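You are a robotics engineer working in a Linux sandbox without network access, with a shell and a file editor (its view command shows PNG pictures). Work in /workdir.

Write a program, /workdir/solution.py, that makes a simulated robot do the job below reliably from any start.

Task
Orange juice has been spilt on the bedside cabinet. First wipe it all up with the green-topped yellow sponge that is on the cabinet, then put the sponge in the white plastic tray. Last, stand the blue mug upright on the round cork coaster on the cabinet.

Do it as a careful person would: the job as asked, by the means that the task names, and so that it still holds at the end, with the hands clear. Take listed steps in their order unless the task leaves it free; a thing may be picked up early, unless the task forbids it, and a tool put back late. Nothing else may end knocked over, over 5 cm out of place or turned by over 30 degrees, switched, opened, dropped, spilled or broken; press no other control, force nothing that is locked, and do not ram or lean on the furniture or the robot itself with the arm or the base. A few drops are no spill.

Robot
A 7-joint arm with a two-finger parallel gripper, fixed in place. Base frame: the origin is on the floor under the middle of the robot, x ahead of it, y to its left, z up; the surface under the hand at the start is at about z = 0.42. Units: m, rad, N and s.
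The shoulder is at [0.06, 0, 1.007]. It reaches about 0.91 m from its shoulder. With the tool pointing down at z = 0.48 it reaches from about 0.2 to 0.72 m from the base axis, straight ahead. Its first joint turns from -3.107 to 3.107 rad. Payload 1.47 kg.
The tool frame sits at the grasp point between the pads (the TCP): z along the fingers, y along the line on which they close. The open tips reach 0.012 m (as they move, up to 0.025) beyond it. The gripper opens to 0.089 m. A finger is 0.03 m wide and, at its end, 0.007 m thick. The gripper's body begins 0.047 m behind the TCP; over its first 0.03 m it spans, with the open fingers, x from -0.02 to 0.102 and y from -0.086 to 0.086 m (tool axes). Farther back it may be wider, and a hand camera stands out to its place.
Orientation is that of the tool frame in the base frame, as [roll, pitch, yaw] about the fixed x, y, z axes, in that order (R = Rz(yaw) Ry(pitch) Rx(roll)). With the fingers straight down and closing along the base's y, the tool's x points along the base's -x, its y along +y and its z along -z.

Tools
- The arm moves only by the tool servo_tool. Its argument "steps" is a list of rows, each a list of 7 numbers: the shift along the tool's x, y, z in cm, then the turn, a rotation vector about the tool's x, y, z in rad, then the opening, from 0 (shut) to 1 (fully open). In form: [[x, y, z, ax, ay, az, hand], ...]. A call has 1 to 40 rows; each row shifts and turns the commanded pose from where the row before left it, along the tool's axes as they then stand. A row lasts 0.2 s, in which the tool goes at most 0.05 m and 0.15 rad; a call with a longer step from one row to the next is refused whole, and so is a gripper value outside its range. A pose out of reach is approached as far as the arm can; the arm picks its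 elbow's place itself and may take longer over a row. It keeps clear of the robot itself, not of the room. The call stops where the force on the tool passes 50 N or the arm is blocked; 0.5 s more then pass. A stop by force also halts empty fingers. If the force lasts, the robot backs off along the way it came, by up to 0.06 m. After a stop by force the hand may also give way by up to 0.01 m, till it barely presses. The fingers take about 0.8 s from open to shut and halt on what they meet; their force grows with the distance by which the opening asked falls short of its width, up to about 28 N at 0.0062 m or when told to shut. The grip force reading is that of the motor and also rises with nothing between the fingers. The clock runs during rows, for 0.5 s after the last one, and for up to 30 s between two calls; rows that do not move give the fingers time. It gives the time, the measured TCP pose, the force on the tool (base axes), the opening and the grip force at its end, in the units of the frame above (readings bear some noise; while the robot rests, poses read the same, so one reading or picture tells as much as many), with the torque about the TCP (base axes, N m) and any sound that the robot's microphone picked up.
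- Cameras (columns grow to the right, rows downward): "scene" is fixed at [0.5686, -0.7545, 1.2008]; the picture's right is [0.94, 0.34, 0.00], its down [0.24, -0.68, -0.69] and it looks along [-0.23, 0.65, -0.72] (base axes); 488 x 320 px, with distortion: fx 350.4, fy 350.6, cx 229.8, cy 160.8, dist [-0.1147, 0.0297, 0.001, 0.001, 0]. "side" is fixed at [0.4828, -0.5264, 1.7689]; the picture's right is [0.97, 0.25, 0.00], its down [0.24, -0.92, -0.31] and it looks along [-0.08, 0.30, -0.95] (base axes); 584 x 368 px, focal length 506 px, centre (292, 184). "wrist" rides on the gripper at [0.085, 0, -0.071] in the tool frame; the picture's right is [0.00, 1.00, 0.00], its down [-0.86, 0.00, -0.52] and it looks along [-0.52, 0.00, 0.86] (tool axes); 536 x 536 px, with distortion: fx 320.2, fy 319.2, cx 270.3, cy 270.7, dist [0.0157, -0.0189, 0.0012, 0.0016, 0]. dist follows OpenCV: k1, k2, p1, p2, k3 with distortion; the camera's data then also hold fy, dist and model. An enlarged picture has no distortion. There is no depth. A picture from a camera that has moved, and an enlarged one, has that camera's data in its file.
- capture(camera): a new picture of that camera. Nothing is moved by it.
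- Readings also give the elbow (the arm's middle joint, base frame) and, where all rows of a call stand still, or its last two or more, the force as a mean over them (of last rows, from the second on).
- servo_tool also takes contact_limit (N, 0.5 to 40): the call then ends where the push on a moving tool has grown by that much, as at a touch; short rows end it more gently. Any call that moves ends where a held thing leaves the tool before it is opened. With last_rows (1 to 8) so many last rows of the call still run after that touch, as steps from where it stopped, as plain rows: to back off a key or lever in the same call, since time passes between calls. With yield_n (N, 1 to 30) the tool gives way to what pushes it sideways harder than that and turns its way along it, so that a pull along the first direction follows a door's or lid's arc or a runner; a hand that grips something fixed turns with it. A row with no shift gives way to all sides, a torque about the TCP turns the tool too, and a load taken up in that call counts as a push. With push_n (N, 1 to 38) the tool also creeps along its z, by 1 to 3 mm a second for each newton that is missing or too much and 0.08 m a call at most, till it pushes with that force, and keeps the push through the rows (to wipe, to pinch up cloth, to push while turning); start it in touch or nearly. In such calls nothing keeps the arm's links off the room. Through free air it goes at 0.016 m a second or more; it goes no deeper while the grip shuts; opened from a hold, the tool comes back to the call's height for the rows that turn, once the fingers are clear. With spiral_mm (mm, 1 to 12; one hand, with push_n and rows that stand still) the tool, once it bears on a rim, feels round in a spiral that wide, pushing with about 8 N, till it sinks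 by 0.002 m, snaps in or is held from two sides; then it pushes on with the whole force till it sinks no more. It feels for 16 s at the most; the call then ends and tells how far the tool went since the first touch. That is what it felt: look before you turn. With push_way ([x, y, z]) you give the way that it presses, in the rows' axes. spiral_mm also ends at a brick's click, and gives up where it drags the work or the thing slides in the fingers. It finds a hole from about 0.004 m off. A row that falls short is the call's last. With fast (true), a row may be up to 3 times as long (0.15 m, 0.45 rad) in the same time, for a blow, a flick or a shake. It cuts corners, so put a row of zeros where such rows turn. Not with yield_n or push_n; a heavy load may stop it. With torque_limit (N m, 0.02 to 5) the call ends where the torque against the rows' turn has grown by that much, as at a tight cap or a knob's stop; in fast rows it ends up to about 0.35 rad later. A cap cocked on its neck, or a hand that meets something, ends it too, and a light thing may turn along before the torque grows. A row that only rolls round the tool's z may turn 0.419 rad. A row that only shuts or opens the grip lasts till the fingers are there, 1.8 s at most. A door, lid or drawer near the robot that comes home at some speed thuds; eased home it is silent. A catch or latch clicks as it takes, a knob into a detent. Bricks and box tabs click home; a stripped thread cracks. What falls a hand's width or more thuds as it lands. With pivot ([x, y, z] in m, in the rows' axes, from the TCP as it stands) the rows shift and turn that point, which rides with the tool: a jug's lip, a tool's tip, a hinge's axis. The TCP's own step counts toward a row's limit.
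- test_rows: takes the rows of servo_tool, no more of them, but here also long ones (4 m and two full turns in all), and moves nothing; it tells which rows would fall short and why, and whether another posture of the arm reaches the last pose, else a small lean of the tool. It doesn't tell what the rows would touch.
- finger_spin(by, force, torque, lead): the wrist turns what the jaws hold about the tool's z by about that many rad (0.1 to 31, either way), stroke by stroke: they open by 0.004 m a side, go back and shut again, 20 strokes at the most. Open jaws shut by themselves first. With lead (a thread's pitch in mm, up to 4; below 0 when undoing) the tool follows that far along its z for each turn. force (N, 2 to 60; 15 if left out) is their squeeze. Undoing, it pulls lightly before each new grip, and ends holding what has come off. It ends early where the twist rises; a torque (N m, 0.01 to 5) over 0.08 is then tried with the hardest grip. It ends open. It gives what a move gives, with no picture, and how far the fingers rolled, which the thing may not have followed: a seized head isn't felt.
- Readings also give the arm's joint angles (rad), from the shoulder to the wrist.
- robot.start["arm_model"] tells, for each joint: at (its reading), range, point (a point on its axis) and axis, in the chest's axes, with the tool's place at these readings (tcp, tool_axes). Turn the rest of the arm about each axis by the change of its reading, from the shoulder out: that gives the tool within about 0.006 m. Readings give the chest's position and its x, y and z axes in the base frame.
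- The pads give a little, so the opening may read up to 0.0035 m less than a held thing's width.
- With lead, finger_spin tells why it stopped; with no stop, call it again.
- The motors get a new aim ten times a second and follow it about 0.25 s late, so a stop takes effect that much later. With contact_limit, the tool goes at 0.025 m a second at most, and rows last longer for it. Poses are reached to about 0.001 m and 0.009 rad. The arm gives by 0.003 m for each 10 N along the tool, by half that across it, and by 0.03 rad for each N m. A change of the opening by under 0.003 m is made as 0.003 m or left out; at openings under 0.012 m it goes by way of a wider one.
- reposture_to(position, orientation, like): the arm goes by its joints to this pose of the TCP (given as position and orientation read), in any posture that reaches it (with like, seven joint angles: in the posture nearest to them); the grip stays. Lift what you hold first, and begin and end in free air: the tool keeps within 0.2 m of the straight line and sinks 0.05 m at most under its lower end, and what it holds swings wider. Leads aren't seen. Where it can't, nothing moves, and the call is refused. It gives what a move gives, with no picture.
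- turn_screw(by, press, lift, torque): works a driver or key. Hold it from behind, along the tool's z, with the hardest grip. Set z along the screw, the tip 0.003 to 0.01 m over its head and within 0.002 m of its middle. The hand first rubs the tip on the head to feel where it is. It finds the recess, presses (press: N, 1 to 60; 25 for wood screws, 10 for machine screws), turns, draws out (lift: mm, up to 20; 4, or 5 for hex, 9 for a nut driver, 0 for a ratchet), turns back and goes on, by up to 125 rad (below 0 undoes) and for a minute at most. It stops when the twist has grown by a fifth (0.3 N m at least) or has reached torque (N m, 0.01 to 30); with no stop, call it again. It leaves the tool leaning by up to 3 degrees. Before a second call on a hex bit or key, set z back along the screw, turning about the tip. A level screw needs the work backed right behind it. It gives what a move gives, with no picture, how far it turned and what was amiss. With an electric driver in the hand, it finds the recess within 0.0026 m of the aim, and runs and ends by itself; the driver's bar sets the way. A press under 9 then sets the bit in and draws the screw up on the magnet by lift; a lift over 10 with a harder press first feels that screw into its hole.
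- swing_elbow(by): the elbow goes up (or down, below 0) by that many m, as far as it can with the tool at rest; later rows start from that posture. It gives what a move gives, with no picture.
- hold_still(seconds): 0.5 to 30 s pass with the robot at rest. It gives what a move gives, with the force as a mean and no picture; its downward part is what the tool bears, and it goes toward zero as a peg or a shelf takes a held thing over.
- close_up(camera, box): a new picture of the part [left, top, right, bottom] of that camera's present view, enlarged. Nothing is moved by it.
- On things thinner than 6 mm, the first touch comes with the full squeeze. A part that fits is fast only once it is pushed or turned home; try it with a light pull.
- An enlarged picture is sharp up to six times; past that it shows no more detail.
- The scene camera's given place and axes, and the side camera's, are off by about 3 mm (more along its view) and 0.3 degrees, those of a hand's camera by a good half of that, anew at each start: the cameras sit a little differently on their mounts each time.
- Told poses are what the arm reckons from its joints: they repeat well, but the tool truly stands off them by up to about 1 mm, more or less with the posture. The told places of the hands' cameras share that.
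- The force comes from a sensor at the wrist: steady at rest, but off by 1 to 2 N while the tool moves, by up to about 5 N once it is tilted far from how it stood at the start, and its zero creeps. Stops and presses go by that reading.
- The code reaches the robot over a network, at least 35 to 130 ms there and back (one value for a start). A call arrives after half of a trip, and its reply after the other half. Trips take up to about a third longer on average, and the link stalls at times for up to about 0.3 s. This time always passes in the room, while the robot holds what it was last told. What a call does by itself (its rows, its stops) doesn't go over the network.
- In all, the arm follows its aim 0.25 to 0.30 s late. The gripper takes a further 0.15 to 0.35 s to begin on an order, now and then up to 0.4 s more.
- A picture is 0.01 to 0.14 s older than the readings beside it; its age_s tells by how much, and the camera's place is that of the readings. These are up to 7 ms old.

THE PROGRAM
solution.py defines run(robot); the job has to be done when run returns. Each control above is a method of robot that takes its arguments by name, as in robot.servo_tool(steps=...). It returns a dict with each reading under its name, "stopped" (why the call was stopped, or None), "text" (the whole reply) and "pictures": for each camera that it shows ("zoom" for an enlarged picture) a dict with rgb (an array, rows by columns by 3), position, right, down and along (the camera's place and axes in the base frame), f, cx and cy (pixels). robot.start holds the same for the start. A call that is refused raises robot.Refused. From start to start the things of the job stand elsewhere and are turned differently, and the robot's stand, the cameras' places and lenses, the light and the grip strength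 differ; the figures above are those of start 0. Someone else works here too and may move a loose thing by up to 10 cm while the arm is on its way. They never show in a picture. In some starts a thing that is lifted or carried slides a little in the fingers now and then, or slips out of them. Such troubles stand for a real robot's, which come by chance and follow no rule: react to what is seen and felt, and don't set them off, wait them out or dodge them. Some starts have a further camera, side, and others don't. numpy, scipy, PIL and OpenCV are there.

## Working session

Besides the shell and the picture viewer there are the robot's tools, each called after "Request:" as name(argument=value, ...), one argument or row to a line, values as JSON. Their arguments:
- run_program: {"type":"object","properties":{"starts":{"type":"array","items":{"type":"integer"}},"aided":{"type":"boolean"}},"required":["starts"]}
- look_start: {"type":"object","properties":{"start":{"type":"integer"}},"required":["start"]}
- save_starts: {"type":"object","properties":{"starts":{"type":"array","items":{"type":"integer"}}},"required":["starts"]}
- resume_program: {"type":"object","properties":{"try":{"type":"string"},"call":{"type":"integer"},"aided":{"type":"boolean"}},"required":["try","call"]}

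Start 0 reads:
time: 0.0
position: [0.513, 0.1141, 0.7128]
orientation: [3.141, 0.0, -3.14]
ft_force: [0.0, 0.0, 0.0]
torque: [0.0, 0.0, 0.0]
opening: 0.0887
grasp_force: 0.1
joint angles: [-0.389, 0.593, 0.593, 2.206, -0.674, 0.525, -2.417]
elbow: [0.2561, -0.0489, 1.2261]
chest position: [0.0001, -0.0002, 1.007]
chest axes: [[1.0, 0.0, 0.0], [0.0, 1.0, 0.0], [0.0, 0.0, 1.0]]
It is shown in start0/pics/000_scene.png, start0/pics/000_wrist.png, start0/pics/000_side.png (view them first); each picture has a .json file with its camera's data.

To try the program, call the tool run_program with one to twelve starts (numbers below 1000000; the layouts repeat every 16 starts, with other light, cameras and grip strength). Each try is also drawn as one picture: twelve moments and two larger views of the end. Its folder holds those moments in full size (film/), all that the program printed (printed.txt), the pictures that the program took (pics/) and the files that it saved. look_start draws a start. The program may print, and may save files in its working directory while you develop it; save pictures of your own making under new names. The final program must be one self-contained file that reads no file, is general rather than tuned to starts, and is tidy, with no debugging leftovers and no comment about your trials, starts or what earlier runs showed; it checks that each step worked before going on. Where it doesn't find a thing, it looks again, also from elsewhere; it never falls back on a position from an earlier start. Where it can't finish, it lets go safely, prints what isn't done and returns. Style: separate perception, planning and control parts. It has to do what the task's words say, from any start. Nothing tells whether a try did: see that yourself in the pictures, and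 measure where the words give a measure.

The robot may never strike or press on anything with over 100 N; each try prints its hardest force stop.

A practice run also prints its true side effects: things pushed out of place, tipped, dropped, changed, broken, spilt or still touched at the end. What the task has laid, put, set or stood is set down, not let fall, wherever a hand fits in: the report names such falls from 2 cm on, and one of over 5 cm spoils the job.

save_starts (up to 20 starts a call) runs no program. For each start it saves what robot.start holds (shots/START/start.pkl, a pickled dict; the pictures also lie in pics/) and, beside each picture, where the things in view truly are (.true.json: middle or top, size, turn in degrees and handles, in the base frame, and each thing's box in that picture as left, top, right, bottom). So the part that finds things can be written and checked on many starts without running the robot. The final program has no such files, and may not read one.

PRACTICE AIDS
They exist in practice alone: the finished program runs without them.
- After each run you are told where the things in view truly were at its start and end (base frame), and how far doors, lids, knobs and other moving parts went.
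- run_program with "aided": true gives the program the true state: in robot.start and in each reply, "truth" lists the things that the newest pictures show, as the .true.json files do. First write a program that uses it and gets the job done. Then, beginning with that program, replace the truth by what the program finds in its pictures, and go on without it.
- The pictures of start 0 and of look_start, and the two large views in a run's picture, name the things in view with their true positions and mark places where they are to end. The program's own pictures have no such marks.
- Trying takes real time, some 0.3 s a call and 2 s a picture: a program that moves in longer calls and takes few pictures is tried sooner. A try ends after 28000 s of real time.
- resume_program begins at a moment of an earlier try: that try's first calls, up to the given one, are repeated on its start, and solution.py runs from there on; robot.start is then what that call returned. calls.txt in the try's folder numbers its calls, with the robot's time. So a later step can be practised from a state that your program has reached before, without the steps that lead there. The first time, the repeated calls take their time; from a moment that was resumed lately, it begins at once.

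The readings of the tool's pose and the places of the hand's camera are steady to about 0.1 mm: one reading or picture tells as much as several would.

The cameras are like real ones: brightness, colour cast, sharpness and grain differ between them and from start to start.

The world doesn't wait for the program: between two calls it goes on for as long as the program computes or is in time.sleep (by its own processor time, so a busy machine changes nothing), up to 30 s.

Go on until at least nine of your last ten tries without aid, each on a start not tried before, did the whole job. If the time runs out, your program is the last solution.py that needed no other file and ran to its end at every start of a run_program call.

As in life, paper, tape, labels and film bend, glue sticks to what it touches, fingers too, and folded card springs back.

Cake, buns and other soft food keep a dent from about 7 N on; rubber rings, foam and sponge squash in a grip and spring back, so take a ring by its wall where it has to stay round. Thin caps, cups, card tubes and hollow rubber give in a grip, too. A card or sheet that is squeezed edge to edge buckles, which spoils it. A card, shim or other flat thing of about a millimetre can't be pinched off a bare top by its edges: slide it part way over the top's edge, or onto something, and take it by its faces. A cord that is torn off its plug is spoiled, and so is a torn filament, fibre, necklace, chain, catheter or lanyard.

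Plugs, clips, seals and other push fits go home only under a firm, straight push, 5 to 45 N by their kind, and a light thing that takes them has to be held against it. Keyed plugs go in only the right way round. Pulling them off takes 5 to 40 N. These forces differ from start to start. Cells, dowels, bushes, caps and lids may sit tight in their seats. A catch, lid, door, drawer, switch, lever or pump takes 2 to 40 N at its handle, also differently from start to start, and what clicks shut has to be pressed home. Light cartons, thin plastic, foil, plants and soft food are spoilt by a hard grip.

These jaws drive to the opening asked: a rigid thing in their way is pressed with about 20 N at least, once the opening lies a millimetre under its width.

```bash
cd /workdir; ls -laR . | head -50; cat start0/pics/*.json; nproc; free -g; python3 -c "import cv2,scipy,numpy;print(cv2.__version__,scipy.__version__,numpy.__version__)"
```

```text
.:
total 16
drwxr-xr-x  4 agent agent 4096 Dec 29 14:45 .
drwxr-xr-x 22 root  root  4096 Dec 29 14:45 ..
drwxr-xr-x  2 agent agent 4096 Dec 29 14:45 pics
drwxr-xr-x  3 agent agent 4096 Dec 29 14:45 start0

./pics:
total 8
drwxr-xr-x 2 agent agent 4096 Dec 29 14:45 .
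drwxr-xr-x 4 agent agent 4096 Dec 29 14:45 ..

./start0:
total 12
drwxr-xr-x 3 agent agent 4096 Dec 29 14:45 .
drwxr-xr-x 4 agent agent 4096 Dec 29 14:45 ..
drwxr-xr-x 2 agent agent 4096 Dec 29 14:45 pics

./start0/pics:
total 892
drwxr-xr-x 2 agent agent   4096 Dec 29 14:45 .
drwxr-xr-x 3 agent agent   4096 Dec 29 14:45 ..
-rw-r--r-- 1 agent agent    272 Jan  1  1970 000_scene.json
-rw-r--r-- 1 agent agent 233002 Jan  1  1970 000_scene.png
-rw-r--r-- 1 agent agent    197 Jan  1  1970 000_side.json
-rw-r--r-- 1 agent agent 334850 Jan  1  1970 000_side.png
-rw-r--r-- 1 agent agent    273 Jan  1  1970 000_wrist.json
-rw-r--r-- 1 agent agent 320661 Jan  1  1970 000_wrist.png
{"position": [0.5686, -0.7545, 1.2008], "right": [0.9414, 0.3374, 0.0], "down": [0.2434, -0.6791, -0.6925], "along": [-0.2336, 0.6519, -0.7214], "f": 350.4, "cx": 229.8, "cy": 160.8, "fy": 350.6, "dist": [-0.1147, 0.0297, 0.001, 0.001, 0], "model": "radial", "age_s": 0.1}{"position": [0.4828, -0.5264, 1.7689], "right": [0.967, 0.2549, 0.0], "down": [0.2423, -0.9191, -0.3108], "along": [-0.0792, 0.3005, -0.9505], "f": 505.5, "cx": 292.0, "cy": 184.0, "age_s": 0.076}{"position": [0.4271, 0.1146, 0.7834], "right": [0.0008, 1.0, 0.0015], "down": [0.8563, -0.0015, 0.5166], "along": [0.5166, 0.0009, -0.8563], "f": 320.2, "cx": 270.3, "cy": 270.7, "fy": 319.2, "dist": [0.0157, -0.0189, 0.0012, 0.0016, 0], "model": "radial", "age_s": 0.103}2
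               total        used        free      shared  buff/cache   available
Mem:               3           0           3           0           0           3
Swap:              0           0           0
4.12.0 1.16.1 2.3.5
```

View /workdir/start0/pics/000_scene.png

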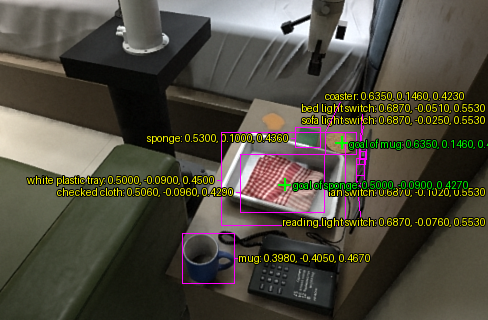

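View /workdir/start0/pics/000_wrist.png

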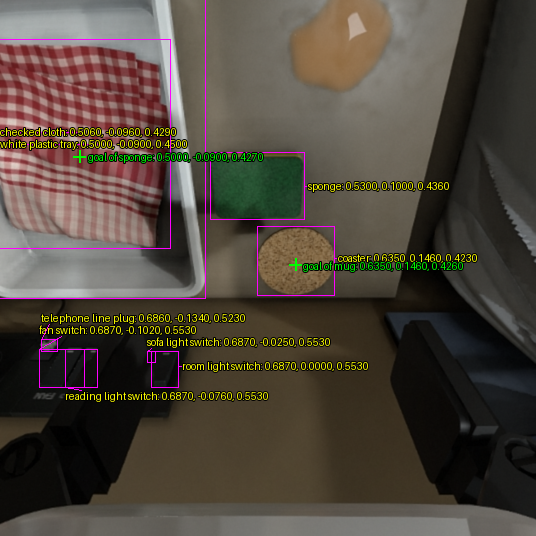

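View /workdir/start0/pics/000_side.png

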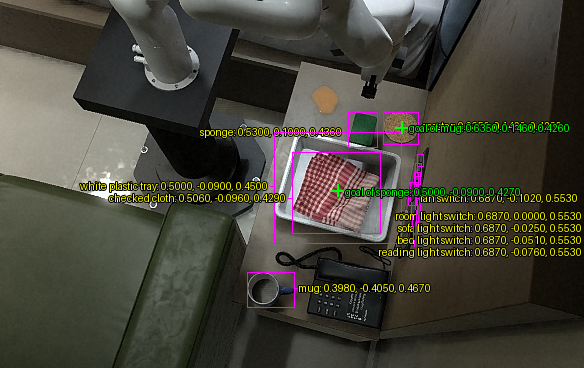

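Request:
save_starts(
  starts=[0,1,2,3,4,5,6,7,8,9,10,11,12,13,14,15],
)

```text
shots/0: start.pkl, pics/000_scene.true.json, pics/000_wrist.true.json, pics/000_side.true.json
shots/1: start.pkl, pics/000_scene.true.json, pics/000_wrist.true.json, pics/000_side.true.json
shots/2: start.pkl, pics/000_scene.true.json, pics/000_wrist.true.json, pics/000_side.true.json
shots/3: start.pkl, pics/000_scene.true.json, pics/000_wrist.true.json, pics/000_side.true.json
shots/4: start.pkl, pics/000_scene.true.json, pics/000_wrist.true.json, pics/000_side.true.json
shots/5: start.pkl, pics/000_scene.true.json, pics/000_wrist.true.json, pics/000_side.true.json
shots/6: start.pkl, pics/000_scene.true.json, pics/000_wrist.true.json, pics/000_side.true.json
shots/7: start.pkl, pics/000_scene.true.json, pics/000_wrist.true.json, pics/000_side.true.json
shots/8: start.pkl, pics/000_scene.true.json, pics/000_wrist.true.json, pics/000_side.true.json
shots/9: start.pkl, pics/000_scene.true.json, pics/000_wrist.true.json, pics/000_side.true.json
shots/10: start.pkl, pics/000_scene.true.json, pics/000_wrist.true.json, pics/000_side.true.json
shots/11: start.pkl, pics/000_scene.true.json, pics/000_wrist.true.json, pics/000_side.true.json
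shots/12: start.pkl, pics/000_scene.true.json, pics/000_wrist.true.json, pics/000_side.true.json
shots/13: start.pkl, pics/000_scene.true.json, pics/000_wrist.true.json, pics/000_side.true.json
shots/14: start.pkl, pics/000_scene.true.json, pics/000_wrist.true.json, pics/000_side.true.json
shots/15: start.pkl, pics/000_scene.true.json, pics/000_wrist.true.json, pics/000_side.true.json
```

```bash
cd /workdir; ls shots/0 shots/0/pics; cat shots/0/pics/000_scene.true.json; echo; cat shots/0/pics/000_wrist.true.json; python3 -c "
import pickle
d=pickle.load(open('shots/0/start.pkl','rb'))
for k,v in d.items():
    if k=='pictures':
        for c,p in v.items(): print(c,{a:(b if a!='rgb' else b.shape) for a,b in p.items()})
    else: print(k,':',v)
"
```

```text
shots/0:
pics
start.pkl

shots/0/pics:
000_scene.json
000_scene.png
000_scene.true.json
000_side.json
000_side.png
000_side.true.json
000_wrist.json
000_wrist.png
000_wrist.true.json
{"time_s": 0.0, "things": [{"name": "sponge", "centre": [0.53, 0.1, 0.436], "corners": [[0.56, 0.055, 0.423], [0.56, 0.145, 0.423], [0.5, 0.145, 0.423], [0.5, 0.055, 0.449]], "top_z": 0.452, "box": [295, 127, 320, 147]}, {"name": "white plastic tray", "centre": [0.5, -0.09, 0.45], "size": [0.255, 0.303, 0.06], "yaw": -90.0, "tilt": 0, "foot_top_z": [0.42, 0.48], "box": [221, 132, 345, 225]}, {"name": "mug", "centre": [0.398, -0.405, 0.467], "size": [0.116, 0.078, 0.095], "yaw": 13.0, "tilt": 0, "foot_top_z": [0.42, 0.515], "handles": [[0.451, -0.393, 0.475]], "box": [182, 233, 234, 283]}, {"name": "coaster", "top": [0.635, 0.146, 0.426], "size": [0.08, 0.08], "yaw": 97.0}, {"name": "room light switch", "centre": [0.687, 0.0, 0.553], "handles": [[0.683, 0.0, 0.553]], "moves": "turns", "axis": [0.0, -1.0, 0.0], "pivot": [0.687, 0.0, 0.553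], "now": 7.0, "shut_open": [-7.0, 7.0]}, {"name": "sofa light switch", "centre": [0.687, -0.025, 0.553], "handles": [[0.683, -0.025, 0.553]], "moves": "turns", "axis": [0.0, -1.0, 0.0], "pivot": [0.687, -0.025, 0.553], "now": 7.0, "shut_open": [-7.0, 7.0], "box": [360, 144, 366, 159]}, {"name": "bed light switch", "centre": [0.687, -0.051, 0.553], "handles": [[0.683, -0.051, 0.553]], "moves": "turns", "axis": [0.0, -1.0, 0.0], "pivot": [0.687, -0.051, 0.553], "now": 7.0, "shut_open": [-7.0, 7.0], "box": [359, 151, 365, 164]}, {"name": "reading light switch", "centre": [0.687, -0.076, 0.553], "handles": [[0.683, -0.076, 0.553]], "moves": "turns", "axis": [0.0, -1.0, 0.0], "pivot": [0.687, -0.076, 0.553], "now": -7.0, "shut_open": [-7.0, 7.0], "box": [356, 158, 364, 175]}, {"name": "coaster", "centre": [0.635, 0.146, 0.423], "size": [0.1, 0.1, 0.006], "yaw": 97.0, "tilt": 0, "foot_top_z": [0.42, 0.426], "box": [325, 132, 356, 154]}, {"name": "fan switch", "centre": [0.687, -0.102, 0.553], "handles": [[0.683, -0.102, 0.553]], "moves": "turns", "axis": [0.0, -1.0, 0.0], "pivot": [0.687, -0.102, 0.553], "now": -7.0, "shut_open": [-7.0, 7.0], "box": [356, 164, 364, 183]}, {"name": "checked cloth", "centre": [0.506, -0.096, 0.429], "corners": [[0.608, -0.027, 0.433], [0.418, 0.008, 0.427], [0.392, -0.173, 0.426], [0.58, -0.193, 0.424]], "top_z": 0.448, "own_corners": [[0.418, 0.008, 0.427], [0.409, -0.011, 0.429], [0.461, 0.008, 0.426], [0.453, 0.014, 0.432]], "lies_open": 0.26, "box": [240, 154, 324, 212]}, {"name": "telephone line plug", "centre": [0.686, -0.134, 0.523], "size": [0.012, 0.011, 0.015], "yaw": -90.0, "tilt": 90, "foot_top_z": [0.517, 0.528]}]}
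{"time_s": 0.0, "things": [{"name": "sponge", "centre": [0.53, 0.1, 0.436], "corners": [[0.56, 0.055, 0.423], [0.56, 0.145, 0.423], [0.5, 0.145, 0.423], [0.5, 0.055, 0.449]], "top_z": 0.452, "box": [210, 152, 304, 219]}, {"name": "white plastic tray", "centre": [0.5, -0.09, 0.45], "size": [0.255, 0.303, 0.06], "yaw": -90.0, "tilt": 0, "foot_top_z": [0.42, 0.48], "box": [-8, -7, 205, 298]}, {"name": "mug", "centre": [0.398, -0.405, 0.467], "size": [0.116, 0.078, 0.095], "yaw": 13.0, "tilt": 0, "foot_top_z": [0.42, 0.515], "handles": [[0.451, -0.393, 0.475]]}, {"name": "coaster", "top": [0.635, 0.146, 0.426], "size": [0.08, 0.08], "yaw": 97.0}, {"name": "room light switch", "centre": [0.687, 0.0, 0.553], "handles": [[0.683, 0.0, 0.553]], "moves": "turns", "axis": [0.0, -1.0, 0.0], "pivot": [0.687, 0.0, 0.553], "now": 7.0, "shut_open": [-7.0, 7.0], "box": [151, 351, 178, 387]}, {"name": "sofa light switch", "centre": [0.687, -0.025, 0.553], "handles": [[0.683, -0.025, 0.553]], "moves": "turns", "axis": [0.0, -1.0, 0.0], "pivot": [0.687, -0.025, 0.553], "now": 7.0, "shut_open": [-7.0, 7.0], "box": [147, 351, 155, 362]}, {"name": "bed light switch", "centre": [0.687, -0.051, 0.553], "handles": [[0.683, -0.051, 0.553]], "moves": "turns", "axis": [0.0, -1.0, 0.0], "pivot": [0.687, -0.051, 0.553], "now": 7.0, "shut_open": [-7.0, 7.0]}, {"name": "reading light switch", "centre": [0.687, -0.076, 0.553], "handles": [[0.683, -0.076, 0.553]], "moves": "turns", "axis": [0.0, -1.0, 0.0], "pivot": [0.687, -0.076, 0.553], "now": -7.0, "shut_open": [-7.0, 7.0], "box": [65, 349, 97, 387]}, {"name": "coaster", "centre": [0.635, 0.146, 0.423], "size": [0.1, 0.1, 0.006], "yaw": 97.0, "tilt": 0, "foot_top_z": [0.42, 0.426], "box": [257, 226, 334, 295]}, {"name": "fan switch", "centre": [0.687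, -0.102, 0.553], "handles": [[0.683, -0.102, 0.553]], "moves": "turns", "axis": [0.0, -1.0, 0.0], "pivot": [0.687, -0.102, 0.553], "now": -7.0, "shut_open": [-7.0, 7.0], "box": [39, 349, 84, 387]}, {"name": "checked cloth", "centre": [0.506, -0.096, 0.429], "corners": [[0.608, -0.027, 0.433], [0.418, 0.008, 0.427], [0.392, -0.173, 0.426], [0.58, -0.193, 0.424]], "top_z": 0.448, "own_corners": [[0.418, 0.008, 0.427], [0.409, -0.011, 0.429], [0.461, 0.008, 0.426], [0.453, 0.014, 0.432]], "lies_open": 0.26, "box": [-8, 39, 170, 248]}, {"name": "telephone line plug", "centre": [0.686, -0.134, 0.523], "size": [0.012, 0.011, 0.015], "yaw": -90.0, "tilt": 90, "foot_top_z": [0.517, 0.528], "box": [41, 339, 57, 351]}]}stopped : None
text : time: 0.0
position: [0.513, 0.1141, 0.7128]
orientation: [3.141, 0.0, -3.14]
ft_force: [0.0, 0.0, 0.0]
torque: [0.0, 0.0, 0.0]
opening: 0.0887
grasp_force: 0.1
joint angles: [-0.389, 0.593, 0.593, 2.206, -0.674, 0.525, -2.417]
elbow: [0.2561, -0.0489, 1.2261]
chest position: [0.0001, -0.0002, 1.007]
chest axes: [[1.0, 0.0, 0.0], [0.0, 1.0, 0.0], [0.0, 0.0, 1.0]]
time : 0.0
position : [0.513, 0.1141, 0.7128]
orientation : [3.141, 0.0, -3.14]
ft_force : [0.0, 0.0, 0.0]
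torque : [0.0, 0.0, 0.0]
opening : 0.0887
grasp_force : 0.1
joint angles : [-0.389, 0.593, 0.593, 2.206, -0.674, 0.525, -2.417]
elbow : [0.2561, -0.0489, 1.2261]
chest position : [0.0001, -0.0002, 1.007]
chest axes : [[1.0, 0.0, 0.0], [0.0, 1.0, 0.0], [0.0, 0.0, 1.0]]
scene {'position': array([ 0.5686, -0.7545,  1.2008]), 'right': array([0.9414, 0.3374, 0.    ]), 'down': array([ 0.2434, -0.6791, -0.6925]), 'along': array([-0.2336,  0.6519, -0.7214]), 'f': 350.4, 'cx': 229.8, 'cy': 160.8, 'fy': 350.6, 'dist': array([-0.1147,  0.0297,  0.001 ,  0.001 ,  0.    ]), 'model': 'radial', 'age_s': 0.1, 'rgb': (320, 488, 3)}
wrist {'position': array([0.4271, 0.1146, 0.7834]), 'right': array([8.0e-04, 1.0e+00, 1.5e-03]), 'down': array([ 0.8563, -0.0015,  0.5166]), 'along': array([ 0.5166,  0.0009, -0.8563]), 'f': 320.2, 'cx': 270.3, 'cy': 270.7, 'fy': 319.2, 'dist': array([ 0.0157, -0.0189,  0.0012,  0.0016,  0.    ]), 'model': 'radial', 'age_s': 0.103, 'rgb': (536, 536, 3)}
side {'position': array([ 0.4828, -0.5264,  1.7689]), 'right': array([0.967 , 0.2549, 0.    ]), 'down': array([ 0.2423, -0.9191, -0.3108]), 'along': array([-0.0792,  0.3005, -0.9505]), 'f': 505.5, 'cx': 292.0, 'cy': 184.0, 'age_s': 0.076, 'rgb': (368, 584, 3)}
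arm_model : {'at': [-0.38921, 0.59341, 0.59359, 2.20592, -0.6737, 0.52569, -2.41746], 'range': [[-3.05433, 3.05433], [-2.02458, 2.05949], [-3.05433, 3.05433], [-0.05236, 3.15905], [-3.05433, 3.05433], [-1.65806, 3.10669], [-3.05433, 3.05433]], 'point': [[0.06, 0.0, 0.0], [0.06, 0.0, 0.0], [0.2116, -0.0622, 0.2429], [0.2561, -0.0487, 0.2186], [0.4561, 0.0638, -0.0473], [0.4561, 0.0638, -0.0473], [0.513, 0.1141, -0.1443]], 'axis': [[0.0, 0.0, 1.0], [0.3795, 0.9252, 0.0], [0.5174, -0.2122, 0.829], [-0.1144, 0.9429, 0.3128], [0.3757, 0.3326, -0.865], [-0.6632, 0.7485, -0.0003], [0.0001, -0.0002, -1.0]], 'slides': [False, False, False, False, False, False, False], 'tcp': [0.513, 0.1141, -0.2941], 'tool_axes': [[-1.0, -0.0009, -0.0001], [-0.0009, 1.0, -0.0002], [0.0001, -0.0002, -1.0]]}
```

```bash
cd /workdir; mkdir -p dev; cat > dev/mont.py <<'E'
import pickle,cv2,numpy as np,sys
for cam in ['scene','wrist','side']:
    ims=[]
    for s in range(16):
        d=pickle.load(open(f'shots/{s}/start.pkl','rb'))
        if cam in d['pictures']:
            im=d['pictures'][cam]['rgb'][:,:,::-1].copy()
        else: im=np.zeros((300,400,3),np.uint8)
        print(cam,s,im.shape)
        sz=(488,330) if cam!='wrist' else (440,440)
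        im=cv2.resize(im,sz,interpolation=cv2.INTER_AREA)
        cv2.putText(im,str(s),(5,25),0,0.9,(0,255,255),2)
        ims.append(im)
    cv2.imwrite(f'dev/m_{cam}.png',np.vstack([np.hstack(ims[i*4:i*4+4]) for i in range(4)]))
E
python3 dev/mont.py
```

```text
scene 0 (320, 488, 3)
scene 1 (320, 488, 3)
scene 2 (320, 488, 3)
scene 3 (320, 488, 3)
scene 4 (320, 488, 3)
scene 5 (320, 488, 3)
scene 6 (320, 488, 3)
scene 7 (320, 488, 3)
scene 8 (320, 488, 3)
scene 9 (320, 488, 3)
scene 10 (320, 488, 3)
scene 11 (320, 488, 3)
scene 12 (320, 488, 3)
scene 13 (320, 488, 3)
scene 14 (320, 488, 3)
scene 15 (320, 488, 3)
wrist 0 (536, 536, 3)
wrist 1 (536, 536, 3)
wrist 2 (536, 536, 3)
wrist 3 (536, 536, 3)
wrist 4 (536, 536, 3)
wrist 5 (536, 536, 3)
wrist 6 (536, 536, 3)
wrist 7 (536, 536, 3)
wrist 8 (536, 536, 3)
wrist 9 (536, 536, 3)
wrist 10 (536, 536, 3)
wrist 11 (536, 536, 3)
wrist 12 (536, 536, 3)
wrist 13 (536, 536, 3)
wrist 14 (536, 536, 3)
wrist 15 (536, 536, 3)
side 0 (368, 584, 3)
side 1 (368, 584, 3)
side 2 (368, 584, 3)
side 3 (368, 584, 3)
side 4 (368, 584, 3)
side 5 (368, 584, 3)
side 6 (368, 584, 3)
side 7 (368, 584, 3)
side 8 (368, 584, 3)
side 9 (368, 584, 3)
side 10 (368, 584, 3)
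side 11 (368, 584, 3)
side 12 (368, 584, 3)
side 13 (368, 584, 3)
side 14 (368, 584, 3)
side 15 (368, 584, 3)
```

View /workdir/dev/m_scene.png

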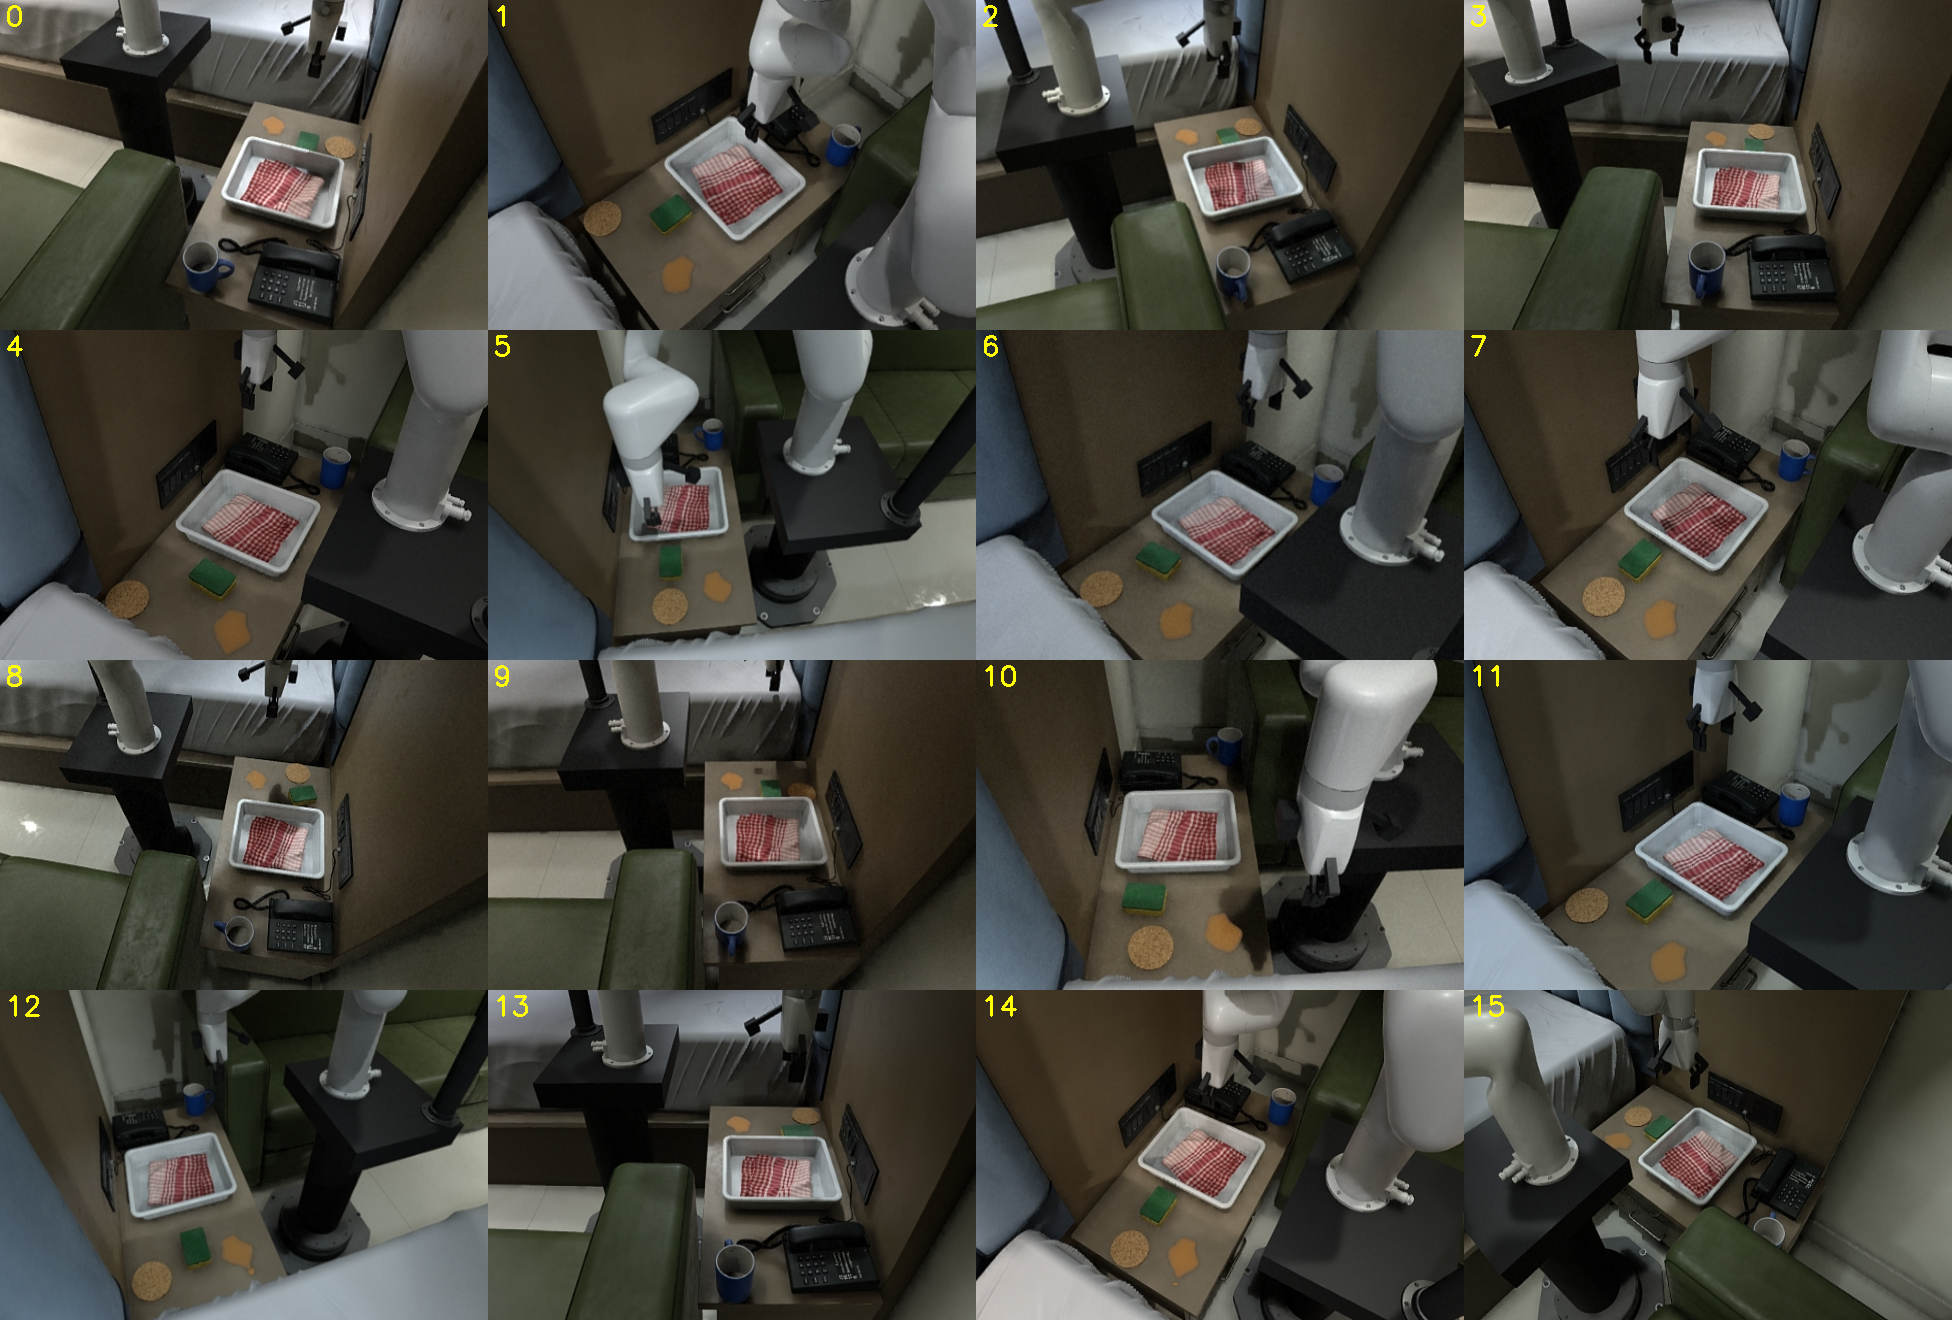

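View /workdir/dev/m_wrist.png

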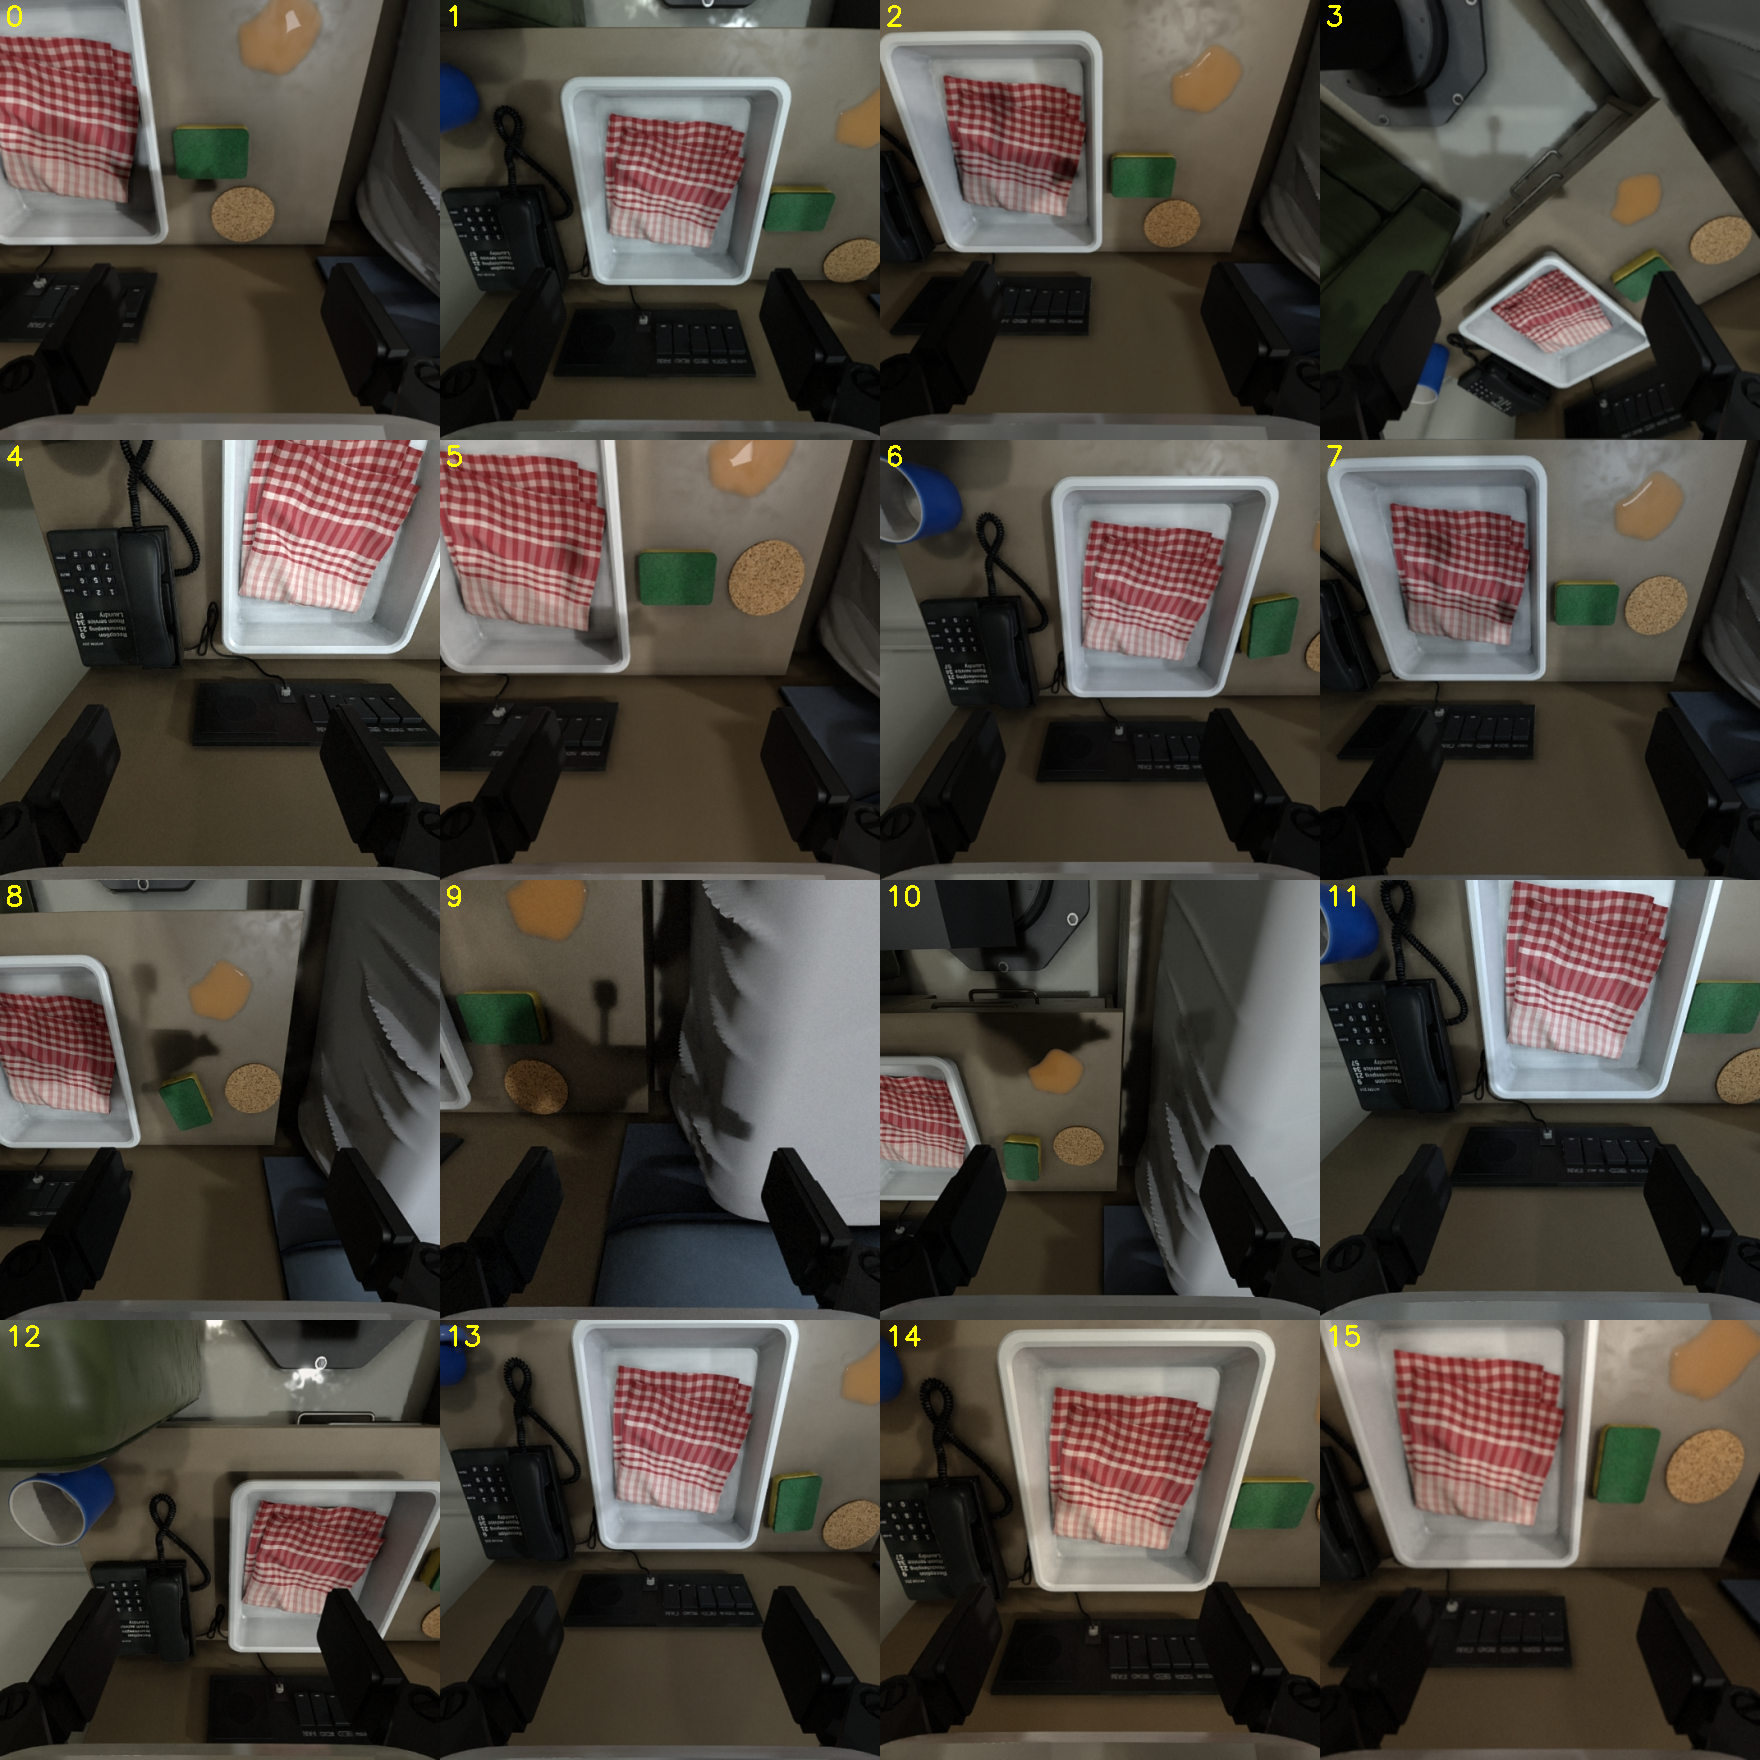

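```bash
cd /workdir; cat > dev/tr.py <<'E'
import pickle,json,numpy as np
for s in range(16):
    d=pickle.load(open(f'shots/{s}/start.pkl','rb'))
    T={}
    for c in ['scene','wrist','side']:
        for t in json.load(open(f'shots/{s}/pics/000_{c}.true.json'))['things']:
            if 'centre' in t: T[t['name']]=t
    sp=T['sponge']; c=np.array(sp['corners']); e=c[1]-c[0]
    m=T['mug'];tr=T['white plastic tray'];co=T['coaster']
    print(s,'tcp',d['position'],d['orientation'][2],'cam',d['pictures']['scene']['position'])
    print('   sp',sp['centre'],round(np.degrees(np.arctan2(e[1],e[0]))),'mug',m['centre'],m['yaw'],m['size'],'tray',tr['centre'],tr['yaw'],'co',co['centre'],co['size'][0],'sw',T['room light switch']['centre'],T['fan switch']['centre'][:2], 'cloth top',T['checked cloth']['top_z'], [k for k in T if 'switch' not in k and k not in('sponge','mug','white plastic tray','coaster','checked cloth','telephone line plug')])
E
python3 dev/tr.py
```

```text
0 tcp [0.513, 0.1141, 0.7128] -3.14 cam [ 0.5686 -0.7545  1.2008]
   sp [0.53, 0.1, 0.436] 90 mug [0.398, -0.405, 0.467] 13.0 [0.116, 0.078, 0.095] tray [0.5, -0.09, 0.45] -90.0 co [0.635, 0.146, 0.423] 0.1 sw [0.687, 0.0, 0.553] [0.687, -0.102] cloth top 0.448 []Traceback (most recent call last):
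  File "/workdir/dev/tr.py", line 9, in <module>
    m=T['mug'];tr=T['white plastic tray'];co=T['coaster']
                                             ~^^^^^^^^^^^
KeyError: 'coaster'
```

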